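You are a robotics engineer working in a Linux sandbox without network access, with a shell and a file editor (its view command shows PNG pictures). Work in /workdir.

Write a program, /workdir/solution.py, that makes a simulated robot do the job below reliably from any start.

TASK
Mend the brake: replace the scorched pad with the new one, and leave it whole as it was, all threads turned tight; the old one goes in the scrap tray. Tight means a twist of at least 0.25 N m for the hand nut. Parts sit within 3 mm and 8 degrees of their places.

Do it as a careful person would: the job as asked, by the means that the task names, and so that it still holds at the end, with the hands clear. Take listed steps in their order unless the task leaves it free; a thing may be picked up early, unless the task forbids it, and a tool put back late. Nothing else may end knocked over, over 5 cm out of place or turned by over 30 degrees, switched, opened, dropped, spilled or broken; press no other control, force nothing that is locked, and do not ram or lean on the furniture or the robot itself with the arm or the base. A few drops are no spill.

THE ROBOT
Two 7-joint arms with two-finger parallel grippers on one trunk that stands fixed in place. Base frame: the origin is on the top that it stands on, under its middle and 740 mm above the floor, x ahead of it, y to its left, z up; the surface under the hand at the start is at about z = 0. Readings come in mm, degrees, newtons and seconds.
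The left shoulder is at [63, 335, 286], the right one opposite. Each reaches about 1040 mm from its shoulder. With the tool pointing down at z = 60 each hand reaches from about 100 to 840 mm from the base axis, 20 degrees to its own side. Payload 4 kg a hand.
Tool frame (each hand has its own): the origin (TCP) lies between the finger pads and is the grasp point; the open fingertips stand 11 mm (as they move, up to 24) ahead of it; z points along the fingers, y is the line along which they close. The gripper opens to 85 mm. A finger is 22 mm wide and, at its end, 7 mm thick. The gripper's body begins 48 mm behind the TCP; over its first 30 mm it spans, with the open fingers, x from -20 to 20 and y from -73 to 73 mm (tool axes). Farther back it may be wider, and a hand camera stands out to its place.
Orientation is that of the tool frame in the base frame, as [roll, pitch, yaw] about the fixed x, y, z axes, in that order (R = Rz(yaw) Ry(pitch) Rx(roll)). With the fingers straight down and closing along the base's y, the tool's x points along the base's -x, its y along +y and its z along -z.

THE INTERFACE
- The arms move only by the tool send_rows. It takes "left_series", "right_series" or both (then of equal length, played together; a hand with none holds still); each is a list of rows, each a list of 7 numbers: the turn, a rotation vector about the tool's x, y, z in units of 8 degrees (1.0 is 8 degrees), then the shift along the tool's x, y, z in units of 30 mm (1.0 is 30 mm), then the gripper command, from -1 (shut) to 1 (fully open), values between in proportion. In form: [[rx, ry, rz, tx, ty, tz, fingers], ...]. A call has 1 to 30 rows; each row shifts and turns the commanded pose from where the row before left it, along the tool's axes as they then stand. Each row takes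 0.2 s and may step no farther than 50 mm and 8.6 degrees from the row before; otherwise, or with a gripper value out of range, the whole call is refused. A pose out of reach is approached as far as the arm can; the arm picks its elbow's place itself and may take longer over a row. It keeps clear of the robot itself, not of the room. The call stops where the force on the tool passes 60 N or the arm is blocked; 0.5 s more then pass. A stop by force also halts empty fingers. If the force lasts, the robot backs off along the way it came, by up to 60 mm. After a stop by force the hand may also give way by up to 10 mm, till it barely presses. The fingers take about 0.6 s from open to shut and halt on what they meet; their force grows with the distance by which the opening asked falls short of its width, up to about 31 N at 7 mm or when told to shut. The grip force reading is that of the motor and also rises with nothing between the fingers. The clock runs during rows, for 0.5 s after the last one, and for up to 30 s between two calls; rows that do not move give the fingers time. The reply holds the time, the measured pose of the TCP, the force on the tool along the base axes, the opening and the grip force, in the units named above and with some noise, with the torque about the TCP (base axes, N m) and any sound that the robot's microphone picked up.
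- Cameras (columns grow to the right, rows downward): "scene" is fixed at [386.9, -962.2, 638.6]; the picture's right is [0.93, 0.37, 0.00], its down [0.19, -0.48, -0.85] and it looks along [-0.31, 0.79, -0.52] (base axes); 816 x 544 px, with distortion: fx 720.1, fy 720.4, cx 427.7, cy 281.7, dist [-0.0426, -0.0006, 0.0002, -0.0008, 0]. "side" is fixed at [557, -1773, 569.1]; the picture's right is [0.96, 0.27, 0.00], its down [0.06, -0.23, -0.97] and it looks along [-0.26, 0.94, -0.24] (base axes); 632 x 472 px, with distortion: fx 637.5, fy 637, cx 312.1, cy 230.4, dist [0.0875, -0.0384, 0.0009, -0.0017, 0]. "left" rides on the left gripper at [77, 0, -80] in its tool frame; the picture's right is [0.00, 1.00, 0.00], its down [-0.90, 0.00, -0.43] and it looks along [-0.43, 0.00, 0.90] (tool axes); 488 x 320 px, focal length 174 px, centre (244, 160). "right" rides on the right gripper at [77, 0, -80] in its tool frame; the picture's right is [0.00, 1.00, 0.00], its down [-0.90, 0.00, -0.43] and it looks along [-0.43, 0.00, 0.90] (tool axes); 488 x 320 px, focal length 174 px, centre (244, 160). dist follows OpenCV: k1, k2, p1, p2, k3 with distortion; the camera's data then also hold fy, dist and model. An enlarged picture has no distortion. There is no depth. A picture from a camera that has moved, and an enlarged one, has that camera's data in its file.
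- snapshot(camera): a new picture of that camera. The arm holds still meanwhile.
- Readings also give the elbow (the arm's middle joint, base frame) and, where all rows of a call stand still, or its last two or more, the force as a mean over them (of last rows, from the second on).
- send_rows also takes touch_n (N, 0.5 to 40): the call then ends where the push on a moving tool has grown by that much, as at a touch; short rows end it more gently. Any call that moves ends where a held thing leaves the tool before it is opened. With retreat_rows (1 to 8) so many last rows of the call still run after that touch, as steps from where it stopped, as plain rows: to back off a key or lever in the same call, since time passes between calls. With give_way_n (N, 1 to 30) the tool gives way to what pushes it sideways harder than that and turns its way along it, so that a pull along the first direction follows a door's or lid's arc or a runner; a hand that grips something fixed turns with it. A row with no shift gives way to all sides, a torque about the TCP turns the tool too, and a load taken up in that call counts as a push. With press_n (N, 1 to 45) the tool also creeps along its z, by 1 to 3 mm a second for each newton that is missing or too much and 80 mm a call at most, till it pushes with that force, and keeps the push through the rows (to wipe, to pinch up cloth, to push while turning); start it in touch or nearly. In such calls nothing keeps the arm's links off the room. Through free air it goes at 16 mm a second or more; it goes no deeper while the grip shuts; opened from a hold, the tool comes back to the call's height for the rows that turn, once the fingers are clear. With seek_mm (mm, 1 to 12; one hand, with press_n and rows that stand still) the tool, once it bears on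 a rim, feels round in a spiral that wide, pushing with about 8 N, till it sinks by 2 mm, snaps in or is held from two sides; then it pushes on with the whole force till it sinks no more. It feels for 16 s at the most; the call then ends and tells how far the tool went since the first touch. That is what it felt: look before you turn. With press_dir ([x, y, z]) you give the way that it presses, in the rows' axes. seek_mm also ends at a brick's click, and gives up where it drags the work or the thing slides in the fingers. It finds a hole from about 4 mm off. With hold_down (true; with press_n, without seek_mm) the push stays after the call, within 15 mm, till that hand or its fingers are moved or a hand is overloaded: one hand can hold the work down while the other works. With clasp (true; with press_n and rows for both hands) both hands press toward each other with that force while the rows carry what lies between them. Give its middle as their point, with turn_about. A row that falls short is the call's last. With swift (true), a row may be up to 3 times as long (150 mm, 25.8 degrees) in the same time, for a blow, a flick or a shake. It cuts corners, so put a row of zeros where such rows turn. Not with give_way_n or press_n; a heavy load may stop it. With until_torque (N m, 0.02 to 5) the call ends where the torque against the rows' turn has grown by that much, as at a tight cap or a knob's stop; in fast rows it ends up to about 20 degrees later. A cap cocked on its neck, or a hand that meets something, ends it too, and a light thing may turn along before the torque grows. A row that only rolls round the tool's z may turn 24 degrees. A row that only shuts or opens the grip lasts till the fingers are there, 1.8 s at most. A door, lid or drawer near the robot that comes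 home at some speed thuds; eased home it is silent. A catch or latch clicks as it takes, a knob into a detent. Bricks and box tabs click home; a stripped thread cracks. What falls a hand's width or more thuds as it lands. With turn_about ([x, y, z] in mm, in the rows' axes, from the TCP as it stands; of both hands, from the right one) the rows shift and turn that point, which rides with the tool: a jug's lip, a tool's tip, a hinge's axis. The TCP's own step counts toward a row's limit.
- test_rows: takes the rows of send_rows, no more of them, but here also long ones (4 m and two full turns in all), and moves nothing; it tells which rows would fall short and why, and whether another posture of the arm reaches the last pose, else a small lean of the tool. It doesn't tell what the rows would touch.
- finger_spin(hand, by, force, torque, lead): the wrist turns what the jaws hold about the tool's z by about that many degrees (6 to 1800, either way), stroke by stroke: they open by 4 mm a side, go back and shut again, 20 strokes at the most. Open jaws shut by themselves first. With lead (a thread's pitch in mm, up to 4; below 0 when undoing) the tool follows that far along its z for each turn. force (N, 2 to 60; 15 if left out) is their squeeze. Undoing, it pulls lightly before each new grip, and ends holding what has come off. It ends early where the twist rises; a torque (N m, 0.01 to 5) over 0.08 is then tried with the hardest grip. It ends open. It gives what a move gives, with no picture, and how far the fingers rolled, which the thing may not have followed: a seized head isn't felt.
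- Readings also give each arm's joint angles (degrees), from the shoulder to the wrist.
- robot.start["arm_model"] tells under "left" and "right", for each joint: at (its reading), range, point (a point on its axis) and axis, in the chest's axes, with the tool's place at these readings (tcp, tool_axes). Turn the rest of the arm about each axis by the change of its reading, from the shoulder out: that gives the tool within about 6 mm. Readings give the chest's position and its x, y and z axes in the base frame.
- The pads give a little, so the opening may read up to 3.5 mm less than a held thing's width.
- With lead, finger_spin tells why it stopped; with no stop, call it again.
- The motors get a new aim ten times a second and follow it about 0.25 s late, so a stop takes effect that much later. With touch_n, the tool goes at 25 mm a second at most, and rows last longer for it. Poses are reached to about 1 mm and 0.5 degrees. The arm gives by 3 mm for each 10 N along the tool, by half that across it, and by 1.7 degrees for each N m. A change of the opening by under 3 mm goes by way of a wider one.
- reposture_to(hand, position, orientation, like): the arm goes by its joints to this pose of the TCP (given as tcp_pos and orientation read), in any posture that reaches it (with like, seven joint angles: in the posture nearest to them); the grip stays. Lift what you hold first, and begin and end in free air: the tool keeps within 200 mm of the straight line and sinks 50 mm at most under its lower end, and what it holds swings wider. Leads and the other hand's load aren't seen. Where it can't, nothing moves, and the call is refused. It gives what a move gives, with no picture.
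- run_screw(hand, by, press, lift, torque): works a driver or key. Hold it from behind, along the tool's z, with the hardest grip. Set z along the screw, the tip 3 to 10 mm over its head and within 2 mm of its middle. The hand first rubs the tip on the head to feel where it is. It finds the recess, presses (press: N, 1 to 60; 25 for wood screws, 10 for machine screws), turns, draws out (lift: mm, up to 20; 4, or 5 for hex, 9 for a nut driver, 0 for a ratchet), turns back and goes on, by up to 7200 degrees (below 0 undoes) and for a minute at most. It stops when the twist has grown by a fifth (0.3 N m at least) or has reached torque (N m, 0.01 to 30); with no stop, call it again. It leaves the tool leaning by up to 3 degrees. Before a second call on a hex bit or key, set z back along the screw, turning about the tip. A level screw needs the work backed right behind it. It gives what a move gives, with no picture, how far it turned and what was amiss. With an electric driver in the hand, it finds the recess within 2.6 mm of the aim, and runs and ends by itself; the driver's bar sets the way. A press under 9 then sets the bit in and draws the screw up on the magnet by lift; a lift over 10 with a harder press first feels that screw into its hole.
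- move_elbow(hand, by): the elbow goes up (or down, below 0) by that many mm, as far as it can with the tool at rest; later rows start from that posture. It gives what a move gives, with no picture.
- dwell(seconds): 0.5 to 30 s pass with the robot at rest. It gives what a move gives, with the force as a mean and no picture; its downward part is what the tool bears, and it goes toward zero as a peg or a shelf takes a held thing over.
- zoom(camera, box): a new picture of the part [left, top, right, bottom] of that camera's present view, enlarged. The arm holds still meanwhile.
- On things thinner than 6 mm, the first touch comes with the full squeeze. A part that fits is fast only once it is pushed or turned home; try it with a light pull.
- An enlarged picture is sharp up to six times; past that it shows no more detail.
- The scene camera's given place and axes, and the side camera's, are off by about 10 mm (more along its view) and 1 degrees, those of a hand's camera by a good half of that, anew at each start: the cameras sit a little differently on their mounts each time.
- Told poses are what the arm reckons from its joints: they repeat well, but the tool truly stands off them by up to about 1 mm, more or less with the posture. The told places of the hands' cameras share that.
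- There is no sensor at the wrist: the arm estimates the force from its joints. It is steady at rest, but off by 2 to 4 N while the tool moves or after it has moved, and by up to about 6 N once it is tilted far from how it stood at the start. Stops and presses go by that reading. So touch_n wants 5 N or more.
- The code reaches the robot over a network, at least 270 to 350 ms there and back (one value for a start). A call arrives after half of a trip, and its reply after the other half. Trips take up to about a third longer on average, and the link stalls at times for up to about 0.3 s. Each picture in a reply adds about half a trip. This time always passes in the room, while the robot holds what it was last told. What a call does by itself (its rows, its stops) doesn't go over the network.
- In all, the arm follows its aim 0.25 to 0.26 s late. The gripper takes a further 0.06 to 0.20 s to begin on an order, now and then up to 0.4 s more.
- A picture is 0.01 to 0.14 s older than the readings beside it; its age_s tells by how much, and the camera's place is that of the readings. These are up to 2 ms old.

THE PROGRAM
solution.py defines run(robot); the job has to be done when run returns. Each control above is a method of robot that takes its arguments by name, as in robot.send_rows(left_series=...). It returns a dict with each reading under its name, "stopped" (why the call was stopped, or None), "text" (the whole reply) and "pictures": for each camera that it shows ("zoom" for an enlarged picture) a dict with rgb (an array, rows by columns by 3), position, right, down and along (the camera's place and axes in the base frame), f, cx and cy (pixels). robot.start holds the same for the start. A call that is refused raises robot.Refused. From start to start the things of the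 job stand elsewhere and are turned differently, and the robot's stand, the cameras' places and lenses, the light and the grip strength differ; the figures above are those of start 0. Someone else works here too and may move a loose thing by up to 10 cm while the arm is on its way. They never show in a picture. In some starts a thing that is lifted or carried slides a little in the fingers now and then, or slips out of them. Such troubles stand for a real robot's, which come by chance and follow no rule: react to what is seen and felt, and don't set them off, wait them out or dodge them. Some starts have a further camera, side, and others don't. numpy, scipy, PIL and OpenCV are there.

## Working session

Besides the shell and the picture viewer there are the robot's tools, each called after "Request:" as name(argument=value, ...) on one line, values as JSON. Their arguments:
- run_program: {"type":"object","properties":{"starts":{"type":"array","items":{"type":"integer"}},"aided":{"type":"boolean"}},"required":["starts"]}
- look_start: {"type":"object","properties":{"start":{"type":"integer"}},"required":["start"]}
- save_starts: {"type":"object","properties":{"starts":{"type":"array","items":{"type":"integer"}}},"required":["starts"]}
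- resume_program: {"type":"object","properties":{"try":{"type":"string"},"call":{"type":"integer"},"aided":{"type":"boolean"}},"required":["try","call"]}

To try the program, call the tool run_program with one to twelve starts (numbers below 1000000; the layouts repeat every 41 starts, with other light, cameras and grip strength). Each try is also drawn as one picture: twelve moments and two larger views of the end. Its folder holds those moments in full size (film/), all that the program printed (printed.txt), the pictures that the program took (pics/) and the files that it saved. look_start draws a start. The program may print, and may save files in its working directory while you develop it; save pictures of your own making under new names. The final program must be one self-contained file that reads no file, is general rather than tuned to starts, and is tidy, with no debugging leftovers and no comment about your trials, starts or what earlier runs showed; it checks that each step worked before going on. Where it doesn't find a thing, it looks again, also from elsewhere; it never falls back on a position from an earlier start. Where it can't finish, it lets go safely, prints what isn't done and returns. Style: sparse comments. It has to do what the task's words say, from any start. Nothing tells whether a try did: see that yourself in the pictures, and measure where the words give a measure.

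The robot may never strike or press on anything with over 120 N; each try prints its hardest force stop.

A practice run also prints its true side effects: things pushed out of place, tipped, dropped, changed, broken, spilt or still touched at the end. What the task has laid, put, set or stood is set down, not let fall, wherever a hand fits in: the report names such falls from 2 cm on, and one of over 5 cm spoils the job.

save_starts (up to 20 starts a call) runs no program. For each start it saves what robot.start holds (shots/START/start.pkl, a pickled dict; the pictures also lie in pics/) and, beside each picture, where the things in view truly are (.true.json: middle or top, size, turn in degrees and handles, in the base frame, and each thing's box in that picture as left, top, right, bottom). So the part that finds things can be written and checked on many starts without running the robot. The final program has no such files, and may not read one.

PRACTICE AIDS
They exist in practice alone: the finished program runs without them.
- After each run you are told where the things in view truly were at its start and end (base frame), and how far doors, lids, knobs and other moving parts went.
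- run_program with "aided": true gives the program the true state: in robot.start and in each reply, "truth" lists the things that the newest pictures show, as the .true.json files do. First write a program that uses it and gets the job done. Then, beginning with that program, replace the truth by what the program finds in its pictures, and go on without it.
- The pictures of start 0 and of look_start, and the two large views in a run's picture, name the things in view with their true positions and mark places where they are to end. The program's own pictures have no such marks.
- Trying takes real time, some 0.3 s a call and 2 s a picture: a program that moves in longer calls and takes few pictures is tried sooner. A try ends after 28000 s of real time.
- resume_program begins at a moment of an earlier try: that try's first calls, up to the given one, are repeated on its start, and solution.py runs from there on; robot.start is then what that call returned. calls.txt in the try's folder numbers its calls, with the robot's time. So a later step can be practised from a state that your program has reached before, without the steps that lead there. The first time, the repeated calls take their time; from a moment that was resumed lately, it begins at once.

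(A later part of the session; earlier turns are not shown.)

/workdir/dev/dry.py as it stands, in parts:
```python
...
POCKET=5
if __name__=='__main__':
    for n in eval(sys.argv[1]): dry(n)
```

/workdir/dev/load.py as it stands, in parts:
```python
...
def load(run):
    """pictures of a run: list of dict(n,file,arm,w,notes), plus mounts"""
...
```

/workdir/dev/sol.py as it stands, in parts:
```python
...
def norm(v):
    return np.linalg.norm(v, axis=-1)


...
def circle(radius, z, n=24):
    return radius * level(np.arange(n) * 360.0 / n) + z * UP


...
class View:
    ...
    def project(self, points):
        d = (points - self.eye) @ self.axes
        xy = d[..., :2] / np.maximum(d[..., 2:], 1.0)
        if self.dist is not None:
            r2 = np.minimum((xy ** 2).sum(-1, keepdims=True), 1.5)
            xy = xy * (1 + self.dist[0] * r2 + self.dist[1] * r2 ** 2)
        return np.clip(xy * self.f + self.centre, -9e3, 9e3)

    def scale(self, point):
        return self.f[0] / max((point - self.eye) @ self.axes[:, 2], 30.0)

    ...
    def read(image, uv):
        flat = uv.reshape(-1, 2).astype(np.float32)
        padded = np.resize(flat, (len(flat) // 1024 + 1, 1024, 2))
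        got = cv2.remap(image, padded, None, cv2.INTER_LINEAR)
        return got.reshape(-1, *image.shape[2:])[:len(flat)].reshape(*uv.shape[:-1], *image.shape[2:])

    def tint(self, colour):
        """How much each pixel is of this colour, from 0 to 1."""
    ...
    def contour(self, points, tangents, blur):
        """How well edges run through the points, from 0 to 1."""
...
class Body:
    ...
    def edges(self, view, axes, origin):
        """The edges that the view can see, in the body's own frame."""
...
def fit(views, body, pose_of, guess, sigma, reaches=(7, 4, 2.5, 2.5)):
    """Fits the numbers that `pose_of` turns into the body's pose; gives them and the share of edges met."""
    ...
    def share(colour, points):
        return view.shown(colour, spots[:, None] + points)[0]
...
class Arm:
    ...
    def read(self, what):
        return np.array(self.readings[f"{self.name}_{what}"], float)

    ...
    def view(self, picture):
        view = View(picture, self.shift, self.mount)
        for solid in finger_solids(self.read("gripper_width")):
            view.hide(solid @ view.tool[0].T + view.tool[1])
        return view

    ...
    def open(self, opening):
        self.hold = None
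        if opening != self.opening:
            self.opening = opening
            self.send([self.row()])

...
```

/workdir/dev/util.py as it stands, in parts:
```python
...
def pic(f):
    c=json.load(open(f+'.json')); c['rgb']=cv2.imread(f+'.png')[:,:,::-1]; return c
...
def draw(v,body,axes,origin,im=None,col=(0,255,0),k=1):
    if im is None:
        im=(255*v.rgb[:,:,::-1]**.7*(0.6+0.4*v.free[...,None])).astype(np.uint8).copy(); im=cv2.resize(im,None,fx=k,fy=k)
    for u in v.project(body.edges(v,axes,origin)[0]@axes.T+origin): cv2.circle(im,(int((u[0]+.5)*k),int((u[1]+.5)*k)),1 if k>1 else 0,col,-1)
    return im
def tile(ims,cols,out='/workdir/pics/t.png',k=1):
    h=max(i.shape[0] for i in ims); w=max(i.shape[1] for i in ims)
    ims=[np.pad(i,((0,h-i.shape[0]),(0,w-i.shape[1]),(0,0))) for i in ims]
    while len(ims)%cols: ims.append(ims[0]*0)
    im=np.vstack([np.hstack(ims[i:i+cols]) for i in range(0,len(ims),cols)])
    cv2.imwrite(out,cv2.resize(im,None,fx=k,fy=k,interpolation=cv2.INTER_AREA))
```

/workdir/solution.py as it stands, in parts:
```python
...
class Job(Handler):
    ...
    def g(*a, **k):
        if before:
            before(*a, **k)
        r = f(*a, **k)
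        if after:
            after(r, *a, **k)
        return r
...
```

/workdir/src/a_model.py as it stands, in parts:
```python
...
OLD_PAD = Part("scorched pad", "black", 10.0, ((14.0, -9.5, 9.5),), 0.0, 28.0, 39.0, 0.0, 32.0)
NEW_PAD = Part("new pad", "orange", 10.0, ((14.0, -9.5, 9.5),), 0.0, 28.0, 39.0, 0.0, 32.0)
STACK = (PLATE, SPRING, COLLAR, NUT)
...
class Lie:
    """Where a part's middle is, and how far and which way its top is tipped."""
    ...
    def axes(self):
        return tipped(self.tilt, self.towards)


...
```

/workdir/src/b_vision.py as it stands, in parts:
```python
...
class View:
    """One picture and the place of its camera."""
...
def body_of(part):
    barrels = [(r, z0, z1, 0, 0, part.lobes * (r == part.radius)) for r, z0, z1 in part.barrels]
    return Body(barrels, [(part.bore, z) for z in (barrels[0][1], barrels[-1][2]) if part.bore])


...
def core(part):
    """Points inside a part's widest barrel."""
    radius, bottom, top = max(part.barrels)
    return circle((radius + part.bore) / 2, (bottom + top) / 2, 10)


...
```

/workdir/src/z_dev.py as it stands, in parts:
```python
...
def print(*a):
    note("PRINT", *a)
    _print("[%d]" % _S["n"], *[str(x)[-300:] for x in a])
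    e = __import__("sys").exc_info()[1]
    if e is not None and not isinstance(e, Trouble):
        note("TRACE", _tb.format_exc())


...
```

View /workdir/runs/014_start1/film.png

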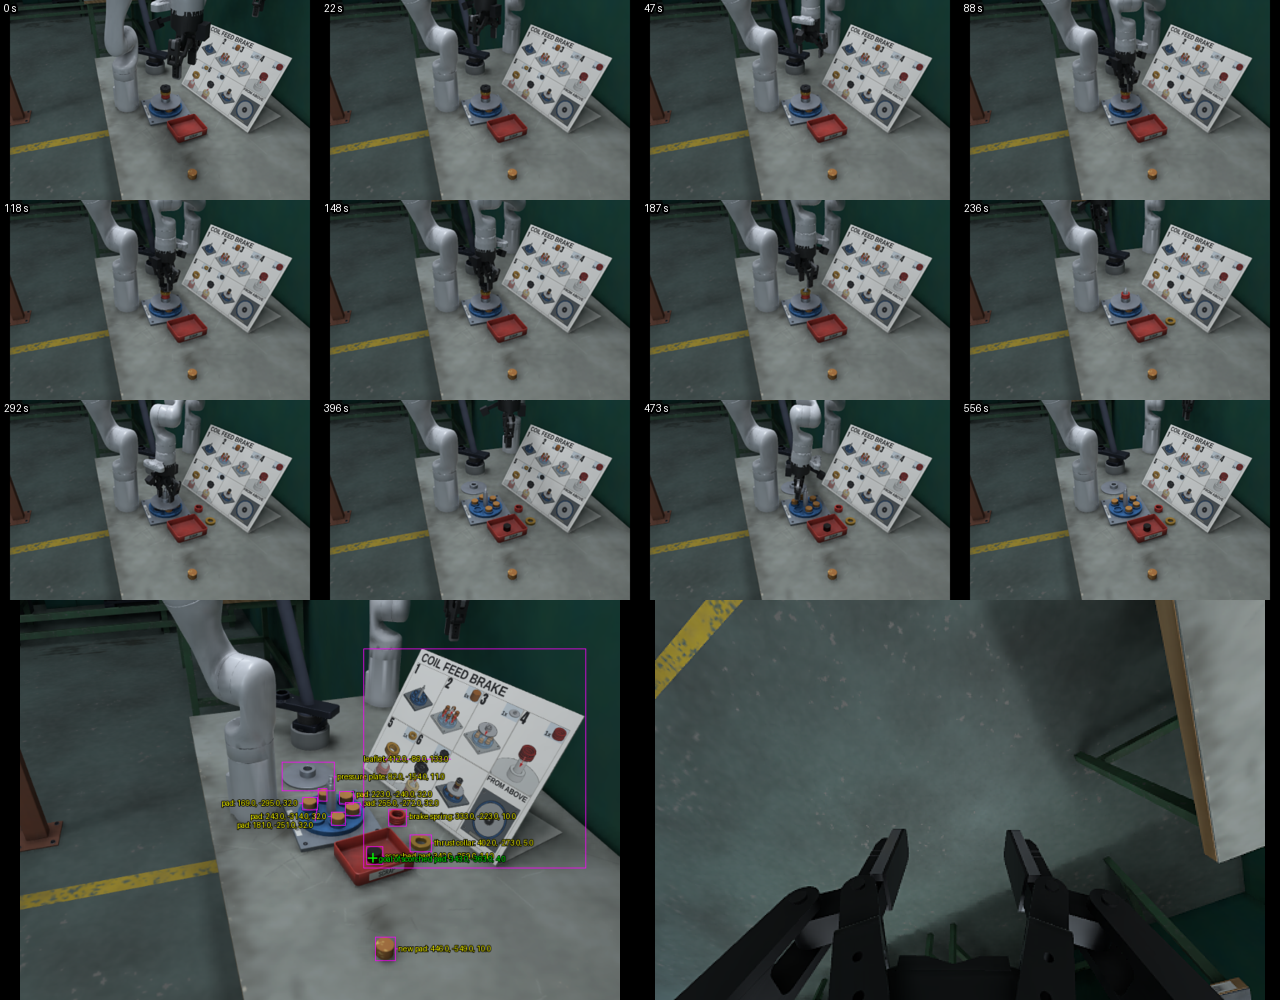

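```bash
cd /workdir && ls runs; ls runs/014_start0 runs/014_start0/pics | head -30; ls runs/013_start0; cat dev/load.py; python - <<'P'
import pickle
r=pickle.load(open('/workdir/runs/014_start0/rec.pkl','rb')); print(len(r)); print({k:v for k,v in r[3].items() if k!='views'}); print(r[3]['views'][0].keys())
P
du -sh runs; df -h /workdir | tail -1
```

```text
002_start1
005_start45
006_start45
007_start45
008_start4
008_start45
009_start45
010_start4
011_start4
012_start10
012_start2
012_start4
012_start7
013_start0
013_start1
013_start11
013_start12
013_start13
013_start17
013_start19
013_start21
013_start28
013_start3
013_start5
013_start8
014_start0
014_start1
runs/014_start0:
calls.txt
film
film.png
log.txt
pics
printed.txt
rec.pkl
solution.py

runs/014_start0/pics:
000_left.json
000_left.png
000_right.json
000_right.png
000_scene.json
000_scene.png
000_side.json
000_side.png
003_zoom.json
003_zoom.png
007_zoom.json
007_zoom.png
008_left.json
008_left.png
009_right.json
009_right.png
010_scene.json
010_scene.png
011_side.json
calls.txt
film
film.png
log.txt
pics
printed.txt
rec.pkl
solution.py
from util import *
import re,os,sol
sol.note=lambda *a:None
def load(run):
    """pictures of a run: list of dict(n,file,arm,w,notes), plus mounts"""
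    d='/workdir/runs/'+run; f=d+'/log.txt' if os.path.exists(d+'/log.txt') else d+'/printed.txt'
    lines=[l for l in open(f) if l.startswith('[')]
    calls=[l.split() for l in open(d+'/calls.txt') if l.split() and l.split()[0].isdigit()]
    files=[x[:-4] for x in sorted(glob.glob(d+'/pics/*.png')) if '/000_' not in x]
    ns=[int(c[0]) for c in calls if c[3] in('zoom','snapshot')]
    assert len(ns)==len(files),(len(ns),len(files))
    out=[]; 
    ev=[(int(l[1:].split()[0]),l) for l in lines]
    for n,fn in zip(ns,files):
        W={'l':85.,'r':85.}; P={}; M={}
        for k,l in ev:
            if k>n: break
            m=re.search(r'(send|fing|move) ([lr]) \d+ (\{.*?\})? ?\[([^\]]*)\].* w ([\d.]+)',l)
            if m: W[m[2]]=float(m[5]); P[m[2]]=np.array([float(x) for x in m[4].split(',')])
            m=re.search(r'mount (\w)\w+ \[[^\]]*\] \[([^\]]*)\]',l)
            if m: M[m[1]]=np.array([float(x) for x in m[2].split()])
        c=json.load(open(fn+'.json'))
        fixed='scene' in fn or 'side' in fn
        a=None if fixed else min(P,key=lambda h:norm(P[h]-tool_of(c)[1]))
        out.append(dict(n=n,file=fn,arm=a,w=W.get(a),mount=M.get(a),notes=[l.split('] ',1)[1].strip() for k,l in ev if k==n]))
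    return out
def shift_of(run,a):
    d='/workdir/runs/'+run; s=int(run.split('start')[1]); st=start(s); name={'l':'left','r':'right'}[a]
    return np.array(st[name+'_tcp_pos'])-tool_of(st['pictures'][name])[1]
_sh={}
def view(run,e,mount=None):
    c=pic(e['file'])
    if e['arm'] is None: return View(c)
    if (run,e['arm']) not in _sh: _sh[run,e['arm']]=shift_of(run,e['arm'])
    v=View(c,_sh[run,e['arm']],e['mount'] if mount is None else mount)
    for s in finger_solids(e['w']): v.hide(s@v.tool[0].T+v.tool[1])
    return v
RUNS=sorted(os.path.basename(d) for d in glob.glob('/workdir/runs/01[23]_*'))
PARTS={p.name:p for p in (*STACK,OLD_PAD,NEW_PAD)}
48
{'kind': 'shifted', 'n': 85, 'part': 'hand nut', 'truth': {'name': 'hand nut', 'centre': [-14.0, -107.0, 9.0], 'size': [42.0, 41.0, 18.0], 'yaw': -102.0, 'tilt': 0, 'foot_top_z': [0.0, 18.0], 'n': 85}, 'arg': ({'middle': array([ -14.0087043 , -107.66818243,    9.        ]), 'tilt': 0.0, 'towards': 0.0}, 20), 'got': {'middle': array([ -14.1361563 , -107.12482665,    9.        ]), 'tilt': 0.0, 'towards': 0.0}}
dict_keys(['n', 'eye', 'axes', 'grey', 'free'])
490M	runs
/dev/vda        252G  2.2G   79G   3% /
```

```bash
cd /workdir/dev && cat > rec.py <<'P'
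from util import *
import os
PARTS={p.name:p for p in (*STACK,OLD_PAD,NEW_PAD)}
def files(run):
    d='/workdir/runs/'+run
    calls=[l.split() for l in open(d+'/calls.txt') if l.split() and l.split()[0].isdigit()]
    fs=[x[:-4] for x in sorted(glob.glob(d+'/pics/*.png')) if '/000_' not in x]
    ns=[int(c[0]) for c in calls if c[3] in('zoom','snapshot')]
    assert len(ns)==len(fs),(len(ns),len(fs))
    return dict(zip(ns,fs))
def mkview(f,d):
    v=View(pic(f)); v.eye,v.axes,v.grey,v.fixed=d['eye'],d['axes'],d['grey'],False
    v.free=np.unpackbits(d['free'])[:v.free.size].reshape(v.free.shape).astype(np.float32); v.file=f
    return v
def records(run):
    F=files(run)
    for r in pickle.load(open(f'/workdir/runs/{run}/rec.pkl','rb')):
        r['run']=run; r['load']=lambda r=r:[mkview(F[d['n']],d) for d in r['views']]
        yield r
P
python - <<'P'
from rec import *
ims=[]
for run in ('014_start0','014_start1'):
    for r in records(run):
        if r['kind']=='tumbled' and r['got']:
            p=PARTS[r['part']]; g=Lie(**r['got'])
            print(run,r['n'],p.name,g,r['truth']['centre'])
            for v in r['load'](): ims.append(draw(v,body_of(p),g.axes,g.middle))
tile(ims,4,k=0.8)
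P
```

```text
014_start0 33 new pad Lie(middle=array([ 150.2, -354.5,   14.5]), tilt=0.0, towards=0.0) [150.0, -355.0, 10.0]
014_start0 164 hand nut Lie(middle=array([ 6.5, 20. , 21.9]), tilt=np.float64(113.5329771805553), towards=np.float64(68.29590225413575)) [-14.0, -107.0, 9.0]
014_start1 33 new pad Lie(middle=array([ 207.2, -280.6,   45.2]), tilt=np.float64(63.823940495351096), towards=np.float64(159.66269422026198)) [446.0, -549.0, 10.0]
014_start1 126 hand nut Lie(middle=array([ -17.5, -213.1,    9. ]), tilt=0.0, towards=0.0) [-18.0, -214.0, 9.0]
014_start1 167 brake spring Lie(middle=array([ 332.6, -223.4,   10. ]), tilt=0.0, towards=0.0) [333.0, -223.0, 10.0]
014_start1 209 new pad Lie(middle=array([ 169.4, -295.1,   33.1]), tilt=0.0, towards=0.0) [446.0, -549.0, 10.0]
014_start1 215 new pad Lie(middle=array([ 242.2, -313.7,   33.3]), tilt=0.0, towards=0.0) [446.0, -549.0, 10.0]
014_start1 221 new pad Lie(middle=array([ 222.2, -241.5,   34.8]), tilt=0.0, towards=0.0) [446.0, -549.0, 10.0]
014_start1 232 new pad Lie(middle=array([ 182.4, -250.9,   35.1]), tilt=np.float64(12.886942183952064), towards=np.float64(-168.77594972604305)) [446.0, -549.0, 10.0]
014_start1 238 new pad Lie(middle=array([ 180.2, -251.4,   34.7]), tilt=0.0, towards=0.0) [446.0, -549.0, 10.0]
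014_start1 244 new pad Lie(middle=array([ 170. , -299.3,   45.4]), tilt=np.float64(21.861729265221857), towards=np.float64(-51.71314478873968)) [446.0, -549.0, 10.0]
014_start1 262 new pad Lie(middle=array([ 221.1, -240.7,   35.1]), tilt=np.float64(13.584556342086872), towards=np.float64(13.148547046015434)) [446.0, -549.0, 10.0]
014_start1 268 new pad Lie(middle=array([ 253. , -271.1,   36.6]), tilt=np.float64(11.836436506393124), towards=np.float64(8.715785290427714)) [446.0, -549.0, 10.0]
014_start1 274 new pad Lie(middle=array([ 218.9, -236.9,   42. ]), tilt=0.0, towards=0.0) [446.0, -549.0, 10.0]
014_start1 292 new pad Lie(middle=array([ 169.5, -294. ,   34.5]), tilt=0.0, towards=0.0) [446.0, -549.0, 10.0]
014_start1 298 new pad Lie(middle=array([ 242.8, -313.8,   33. ]), tilt=0.0, towards=0.0) [446.0, -549.0, 10.0]
014_start1 304 new pad Lie(middle=array([ 253.7, -267.2,   40.5]), tilt=np.float64(36.86325459960302), towards=np.float64(72.57238475129873)) [446.0, -549.0, 10.0]
```

View /workdir/pics/t.png

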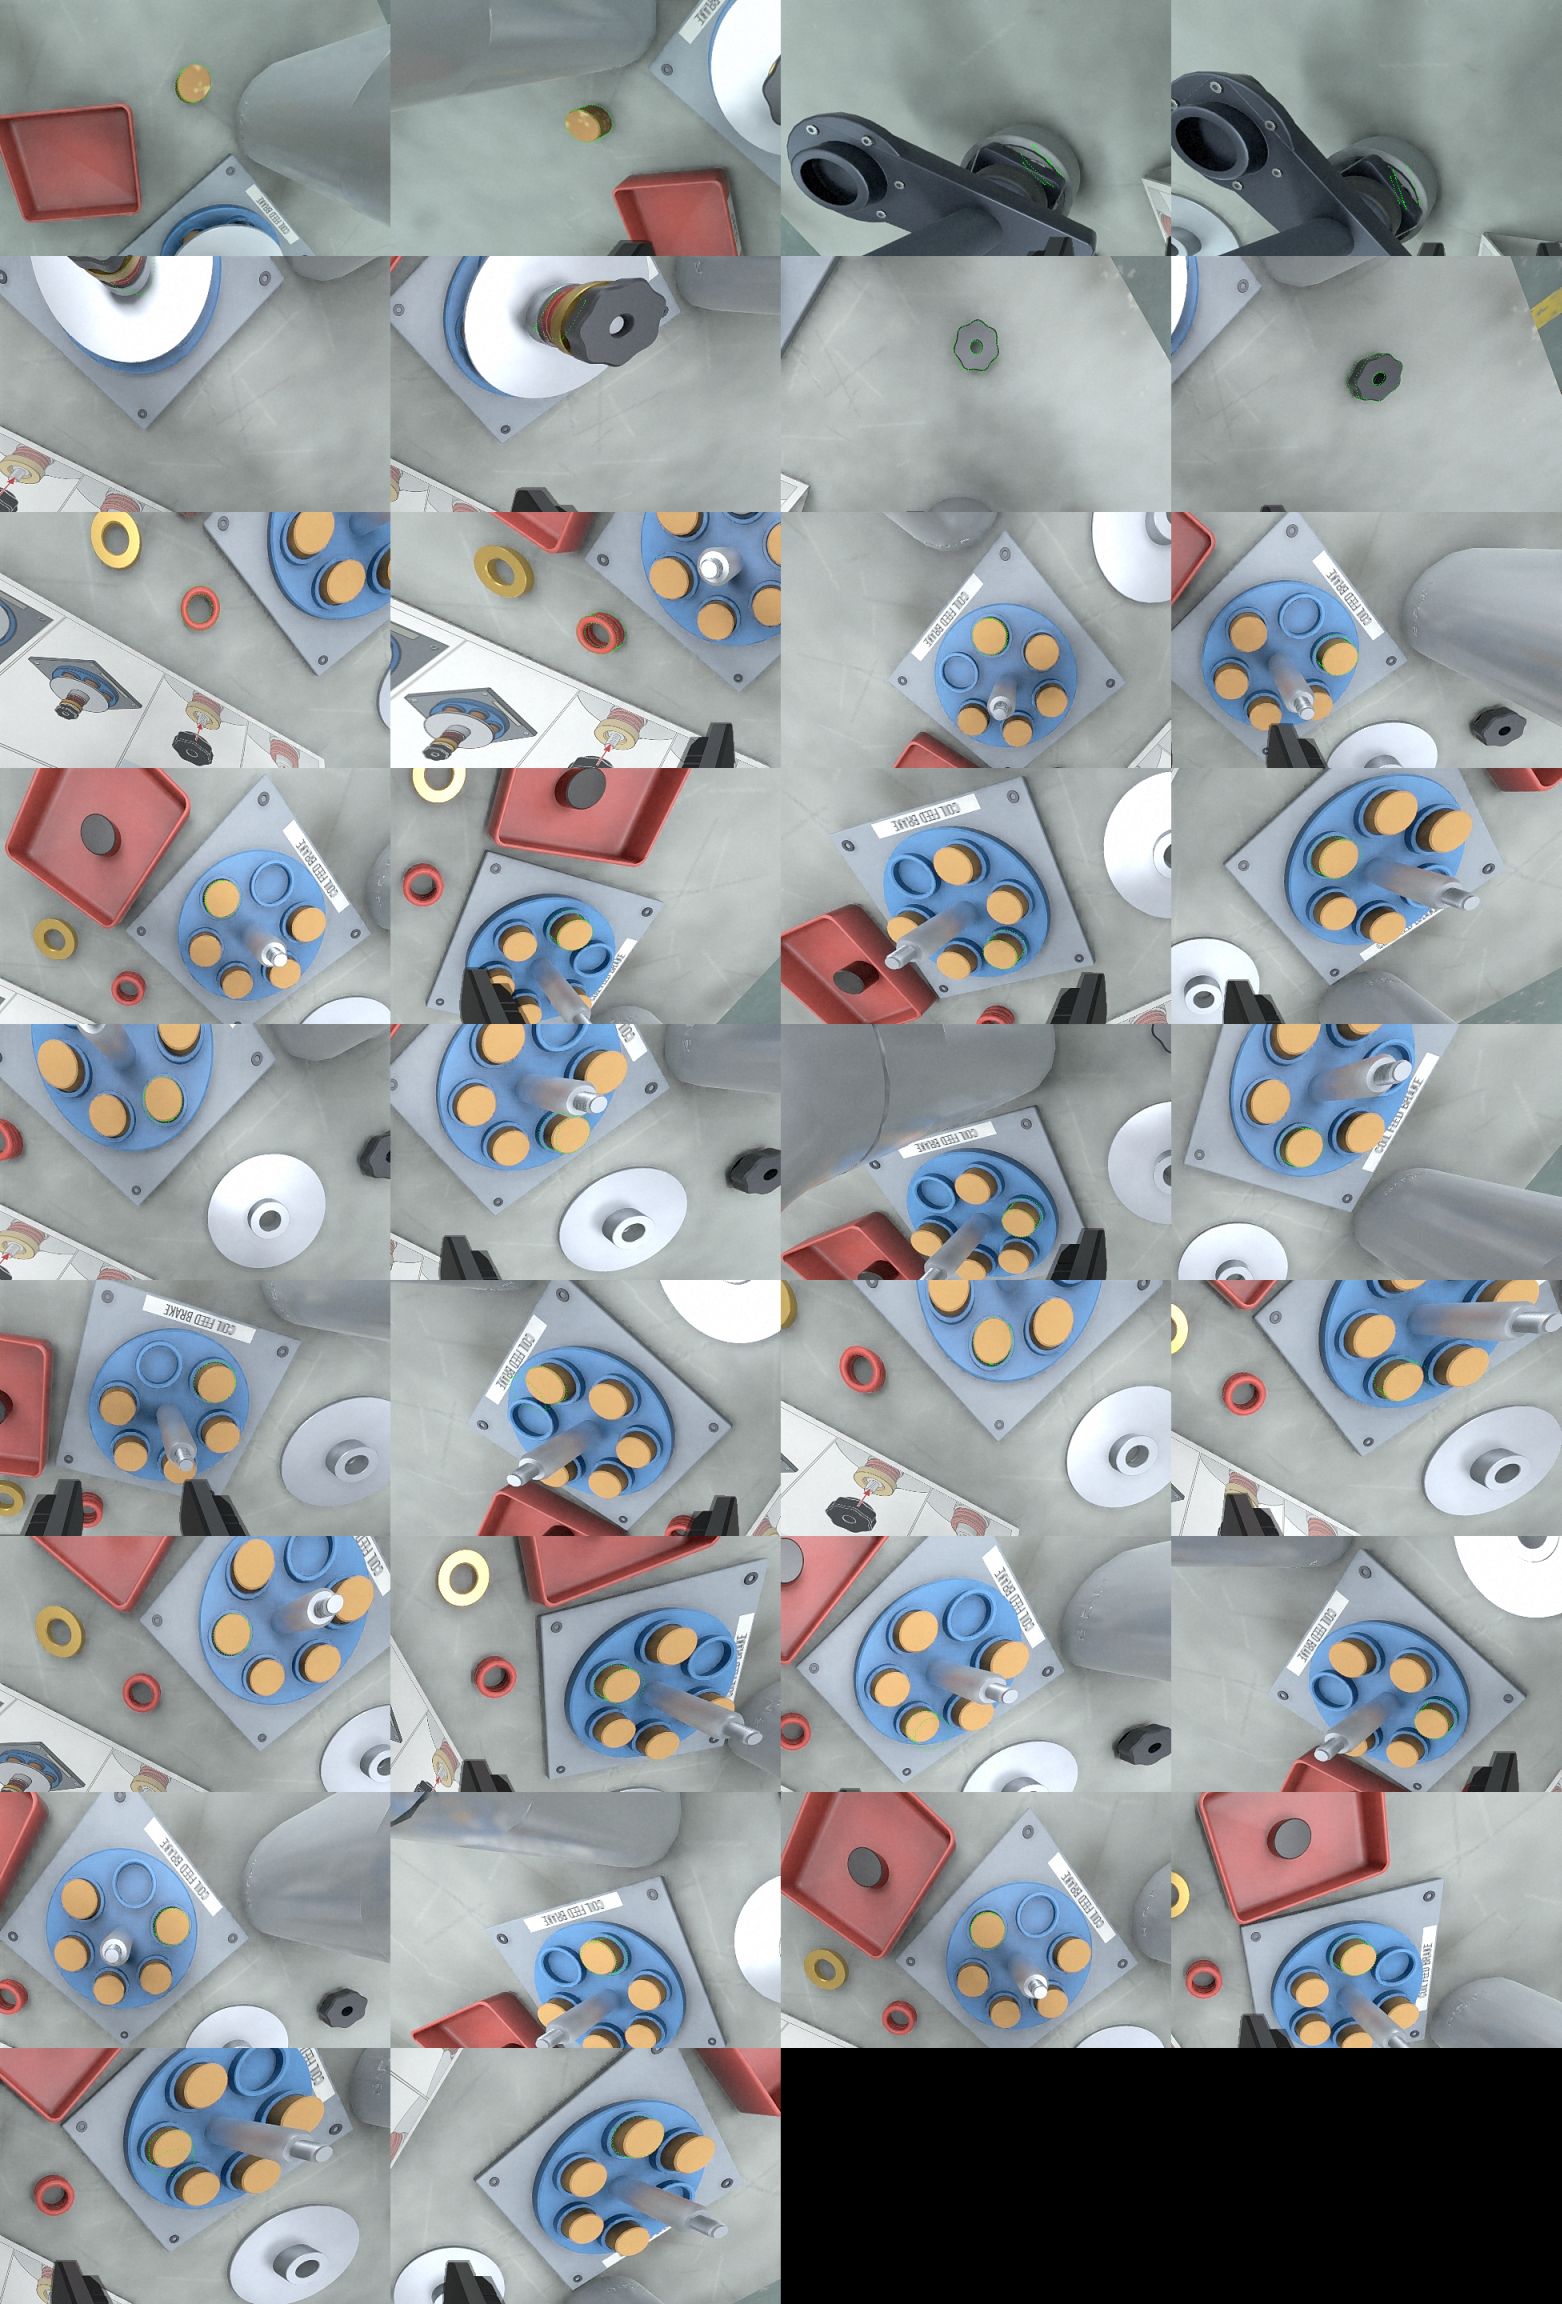

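```bash
cd /workdir/dev && cat > stat.py <<'P'
from rec import *
import sol
def silhouette(view,part,axes,middle):
    rims=np.vstack([circle(r,z,48) for r,z0,z1 in part.barrels for z in (z0,z1)])
    hull=cv2.convexHull(view.project(rims@axes.T+middle).astype(np.float32))[:,0]
    closed=np.vstack([hull,hull[:1]]); s=np.r_[0,np.cumsum(norm(np.diff(closed,axis=0)))]
    t=np.linspace(0,s[-1],48,endpoint=False); uv=np.stack([np.interp(t,s,c) for c in closed.T],1)
    n=np.roll(uv,-1,0)-np.roll(uv,1,0); n=n[:,::-1]*[1,-1]/norm(n)[:,None]
    n*=np.sign(((uv-uv.mean(0))*n).sum(1))[:,None]
    return uv,n
def stats(views,part,axes,middle):
    body=body_of(part); out=[]
    for v in views:
        a,m,met=fit([v],body,axes,middle,np.array([2,2,2,0,0,0]),(3,2.5)) if len(views)>1 else (axes,middle,fit([v],body,axes,middle,np.zeros(6),(2.5,))[2])
        p,t=body.edges(v,a,m); c=v.contour(p@a.T+m,t@a.T,0.8)
        uv,n=silhouette(v,part,a,m); d=max(2.5*v.scale(m),2.5)
        i,o=uv-d*n,uv+d*n; fr=v.read(v.free,i)*v.read(v.free,o)
        ti,to=v.read(v.tint(part.colour),i),v.read(v.tint(part.colour),o)
        con=np.clip(norm(v.read(v.tone,i)-v.read(v.tone,o))/0.3,0,1)
        w=max(fr.sum(),20)
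        out.append([met,c,(ti*fr).sum()/w,(to*fr).sum()/w,(con*fr).sum()/w,v.share(part.colour,core(part)@a.T+m),norm(m-middle),fr.mean()])
    return np.array(out)
if __name__=='__main__':
  np.set_printoptions(precision=2)
  for run in sys.argv[1:]:
    for r in records(run):
        if not r['got']: continue
        if r['kind']=='shifted' and r['arg'][1]==8: continue
        p=PARTS[r['part']]; g=Lie(**r['got']); err=norm(g.middle-r['truth']['centre'])
        print(run[4:],r['n'],r['kind'][:4],'%-14s'%p.name,'OK ' if err<7 else 'BAD',*stats(r['load'](),p,g.axes,g.middle))
P
mv stat.py st.py; python st.py 014_start0 014_start1
```

```text
start0 33 tumb new pad        OK  [1.   0.66 0.95 0.   1.   1.   6.66 1.  ] [1.   0.72 0.94 0.   1.   0.99 6.35 1.  ]
start0 36 shif hand nut       OK  [0.69 0.61 0.89 0.01 1.   0.87 0.   1.  ]
start0 39 shif hand nut       OK  [0.72 0.58 0.97 0.04 1.   1.   0.   1.  ]
start0 85 shif hand nut       OK  [0.81 0.64 1.   0.65 1.   1.   0.   1.  ]
start0 97 shif thrust collar  OK  [0.73 0.67 1.   0.   1.   1.   0.   1.  ]
start0 109 shif brake spring   OK  [0.81 0.66 1.   0.   1.   1.   0.   1.  ]
start0 122 shif pressure plate OK  [0.66 0.6  1.   1.   0.99 1.   0.   0.88]
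start0 138 shif scorched pad   OK  [0.97 0.79 0.62 0.07 1.   0.99 0.   1.  ]
start0 142 shif new pad        OK  [0.59 0.55 0.93 0.   1.   1.   0.   1.  ]
start0 152 shif new pad        OK  [0.99 0.6  0.96 0.   1.   1.   0.   1.  ]
start0 155 shif hand nut       BAD [0.47 0.14 0.55 0.41 0.49 0.73 0.   1.  ]
start0 164 tumb hand nut       BAD [0.73 0.55 0.73 0.51 0.83 0.51 1.53 1.  ] [0.72 0.32 0.67 0.55 0.8  0.8  0.47 1.  ]
start0 168 shif new pad        OK  [0.99 0.7  0.98 0.   1.   1.   0.   1.  ]
start0 179 shif new pad        OK  [0.8  0.41 0.62 0.   0.86 0.7  0.   1.  ]
start0 183 shif pressure plate OK  [0.62 0.66 1.   0.95 1.   1.   0.   0.88]
start0 196 shif pressure plate OK  [0.69 0.51 1.   0.58 0.91 1.   0.   1.  ]
start0 201 shif brake spring   OK  [0.77 0.65 1.   0.   1.   1.   0.   1.  ]
start0 211 shif brake spring   OK  [0.7  0.57 0.81 0.   0.95 0.7  0.   1.  ]
start0 215 shif thrust collar  OK  [0.74 0.67 1.   0.   1.   1.   0.   1.  ]
start0 225 shif thrust collar  OK  [0.71 0.68 1.   0.   1.   0.9  0.   1.  ]
start1 33 tumb new pad        BAD [0.57 0.27 0.04 0.04 0.87 0.19 3.7  0.58] [0.65 0.21 0.13 0.08 0.73 0.75 2.03 1.  ]
start1 36 shif hand nut       OK  [0.68 0.53 0.96 0.02 1.   0.94 0.   1.  ]
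start1 39 shif hand nut       OK  [0.61 0.54 0.89 0.   1.   0.92 0.   1.  ]
start1 79 shif hand nut       OK  [0.58 0.52 0.99 0.47 0.98 0.97 0.   1.  ]
start1 91 shif thrust collar  OK  [0.74 0.68 1.   0.   1.   1.   0.   1.  ]
start1 94 shif hand nut       BAD [0.62 0.19 0.32 0.18 0.56 0.49 0.   1.  ]
start1 126 tumb hand nut       OK  [0.88 0.61 0.23 0.06 0.72 0.11 3.76 1.  ] [0.68 0.59 0.85 0.12 1.   0.7  1.36 1.  ]
start1 138 shif brake spring   OK  [0.88 0.67 1.   0.   1.   1.   0.   1.  ]
start1 150 shif pressure plate OK  [0.75 0.58 1.   1.   0.9  1.   0.   0.85]
start1 156 shif brake spring   BAD [0.65 0.26 1.   0.54 0.69 1.   0.   1.  ]
start1 167 tumb brake spring   OK  [0.9  0.76 1.   0.   1.   1.   1.76 1.  ] [0.95 0.73 1.   0.   1.   1.   1.9  1.  ]
start1 170 shif brake spring   BAD [0.6  0.26 0.99 0.66 0.67 1.   0.   1.  ]
start1 183 shif scorched pad   OK  [0.92 0.76 0.57 0.18 1.   0.79 0.   1.  ]
start1 209 tumb new pad        BAD [0.93 0.79 1.   0.   1.   1.   2.57 1.  ] [0.9  0.71 0.67 0.   1.   1.   1.68 1.  ]
start1 215 tumb new pad        BAD [0.89 0.8  1.   0.   1.   1.   3.26 1.  ] [0.88 0.7  0.67 0.   1.   1.   0.59 1.  ]
start1 221 tumb new pad        BAD [0.9  0.7  0.65 0.   1.   1.   0.92 1.  ] [0.81 0.72 0.72 0.   1.   1.   2.12 1.  ]
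start1 232 tumb new pad        BAD [0.92 0.74 0.93 0.   1.   1.   2.07 1.  ] [0.67 0.53 0.59 0.   0.99 1.   0.95 1.  ]
start1 238 tumb new pad        BAD [0.89 0.68 0.68 0.   1.   1.   0.76 1.  ] [0.84 0.74 0.74 0.   1.   1.   3.55 1.  ]
start1 244 tumb new pad        BAD [0.86 0.72 0.86 0.   1.   1.   5.01 1.  ] [0.57 0.22 0.49 0.23 0.82 1.   1.09 1.  ]
start1 248 shif new pad        BAD [0.59 0.31 0.38 0.   0.84 0.6  0.   1.  ]
start1 262 tumb new pad        BAD [0.91 0.77 0.97 0.   1.   1.   3.66 1.  ] [0.64 0.55 0.71 0.   0.97 1.   3.42 1.  ]
start1 268 tumb new pad        BAD [1.   0.81 1.   0.   1.   1.   5.38 1.  ] [0.78 0.61 0.7  0.   0.97 1.   0.22 1.  ]
start1 274 tumb new pad        BAD [0.54 0.35 0.49 0.22 0.77 1.   1.11 1.  ] [0.93 0.69 0.68 0.   1.   1.   9.25 1.  ]
start1 278 shif new pad        BAD [0.64 0.44 0.63 0.   0.86 0.9  0.   1.  ]
start1 292 tumb new pad        BAD [0.89 0.79 1.   0.   1.   1.   3.9  1.  ] [0.86 0.72 0.68 0.   1.   1.   1.69 1.  ]
start1 298 tumb new pad        BAD [1.   0.81 1.   0.   1.   1.   3.15 1.  ] [0.88 0.7  0.67 0.   1.   1.   0.65 1.  ]
start1 304 tumb new pad        BAD [0.51 0.29 0.53 0.17 0.88 1.   0.14 1.  ] [0.88 0.72 1.   0.   1.   1.   1.85 1.  ]
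```

```bash
cd /workdir && dev/L 014_start1 60 77 170; echo; dev/L 014_start0 66 80 170
```

```text
[60 133] send l 10 [211.8, -283.3, 126.8] [-180. 0.3 69.2] F [0.3, 0.6, 0.3] w 42.00 
[61 137] send l 11 [212.3, -282.4, 127.0] [-179.9 0. -111.2] F [2.7, 2.5, 0.2] w 56.80 
[62 141] send l 10 [211.6, -283.5, 127.5] [180. 0.2 69. ] F [0.1, -1.5, -4.1] w 42.00 
[63 144] send l 11 [213.0, -282.8, 128.5] [ 179.9 0.1 -111.3] F [0.7, 0.0, -0.7] w 56.80 
[64 148] send l 10 [211.6, -283.4, 128.9] [179.9 0.1 69.1] F [1.8, 0.0, -0.7] w 42.00 
[65 150] send l 4 [211.6, -283.4, 128.9] [179.9 0.1 69.1] F [3.1, -4.2, -13.3] w 42.00 
[66 154] send l 11 [212.0, -283.2, 128.8] [-179.8 -0.1 -111. ] F [2.0, 0.6, -0.4] w 56.80 
[67 158] send l 10 [211.8, -283.0, 129.9] [179.9 0. 69.3] F [1.5, 3.1, -0.5] w 42.00 
[68 160] send l 4 [211.8, -283.0, 129.9] [179.9 0. 69.2] F [3.1, -2.4, -13.0] w 42.00 
[69 164] send l 11 [212.4, -283.0, 129.6] [ 179.9 0.1 -111.1] F [1.7, 0.6, -0.7] w 56.80 
[70 167] send l 10 [211.6, -283.2, 131.1] [179.9 0. 69. ] F [1.1, 0.4, -0.6] w 42.00 
[71 169] send l 4 [212.0, -282.8, 139.5] [179.9 0. 68.8] F [0.2, 1.5, -0.3] w 42.00 
[71 169] HOLD left hand nut [ 0. -0. 22.5] 0.00 42.00
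[72 170] send l 1 [211.7, -282.8, 151.5] [179.9 0.1 68.8] F [0.8, -0.9, -1.0] w 42.00 
[73 173] move l 0 {'by': 300} [211.5, -282.9, 151.2] [179.9 0.1 68.8] F [-0.3, 0.5, -1.5] w 42.00 ['left hand out of reach, approached as far as the arm can: row 1']
[75 177] send l 11 [-18.4, -213.2, 72.0] [-179.9 -0.2 45. ] F [0.8, -0.6, -1.0] w 42.00 
[76 180] send l 13 {'touch_n': 7} [-18.3, -213.5, 27.8] [179.9 0. 45. ] F [2.7, 0.3, 0.6] w 42.00 ["stopped in row 13 (left hand): touch
[76 180] felt 21.50 6.30 hand nut [ -18.3 -213.5 5.3]
[77 182] send l 1 [-18.2, -213.8, 27.7] [-180. 0. 45.] F [2.6, -0.2, 0.9] w 56.80 

[66 154] send l 8 [106.0, -177.0, 125.8] [179.9 0.2 65.5] F [1.5, 0.2, -0.8] w 40.90 
[67 158] send l 9 [106.1, -177.6, 125.7] [180. 0. -74.6] F [-0.5, -1.5, -1.2] w 57.20 
[68 160] send l 8 [106.5, -176.3, 127.0] [179.9 0. 66. ] F [2.8, 3.3, 1.1] w 42.00 
[69 164] send l 9 [106.4, -177.2, 126.9] [-179.9 -0.2 -74.6] F [-0.5, -0.9, -0.2] w 56.80 
[70 167] send l 8 [106.3, -176.8, 127.6] [-180. 0.1 65.7] F [0.5, -0.3, -0.2] w 41.20 
[71 169] send l 4 [106.3, -176.9, 127.7] [179.9 0. 65.6] F [1.3, -5.2, -14.2] w 41.20 
[72 173] send l 9 [106.1, -177.4, 127.7] [180. 0. -74.9] F [0.2, -1.1, 0.8] w 57.20 
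[73 176] send l 8 [106.1, -176.5, 128.3] [179.9 0. 65.6] F [0.7, 0.7, -0.7] w 42.00 
[74 178] send l 4 [106.1, -176.5, 128.3] [179.9 -0.1 65.4] F [0.9, -3.7, -14.4] w 42.00 
[75 181] send l 9 [106.5, -177.8, 128.3] [-179.8 0.1 -74.7] F [0.8, 0.4, 0.7] w 56.80 
[76 184] send l 8 [106.2, -176.8, 128.6] [-180. -0.1 65.5] F [1.5, -0.4, -0.2] w 41.20 
[77 186] send l 4 [106.1, -177.3, 135.9] [-180. 0. 65.3] F [2.0, -1.1, -1.2] w 41.20 
[77 186] HOLD left hand nut [ 0. 0. 18.9] -0.00 41.20
[78 187] send l 1 [105.8, -176.7, 146.5] [-180. 0. 65.2] F [-0.1, 0.1, -2.1] w 41.20 
[79 189] move l 0 {'by': 300} [105.9, -176.8, 146.7] [-180. 0. 65.3] F [1.4, 0.4, -1.5] w 41.20 ['left hand out of reach, approached as far as the arm can: row 1']
```

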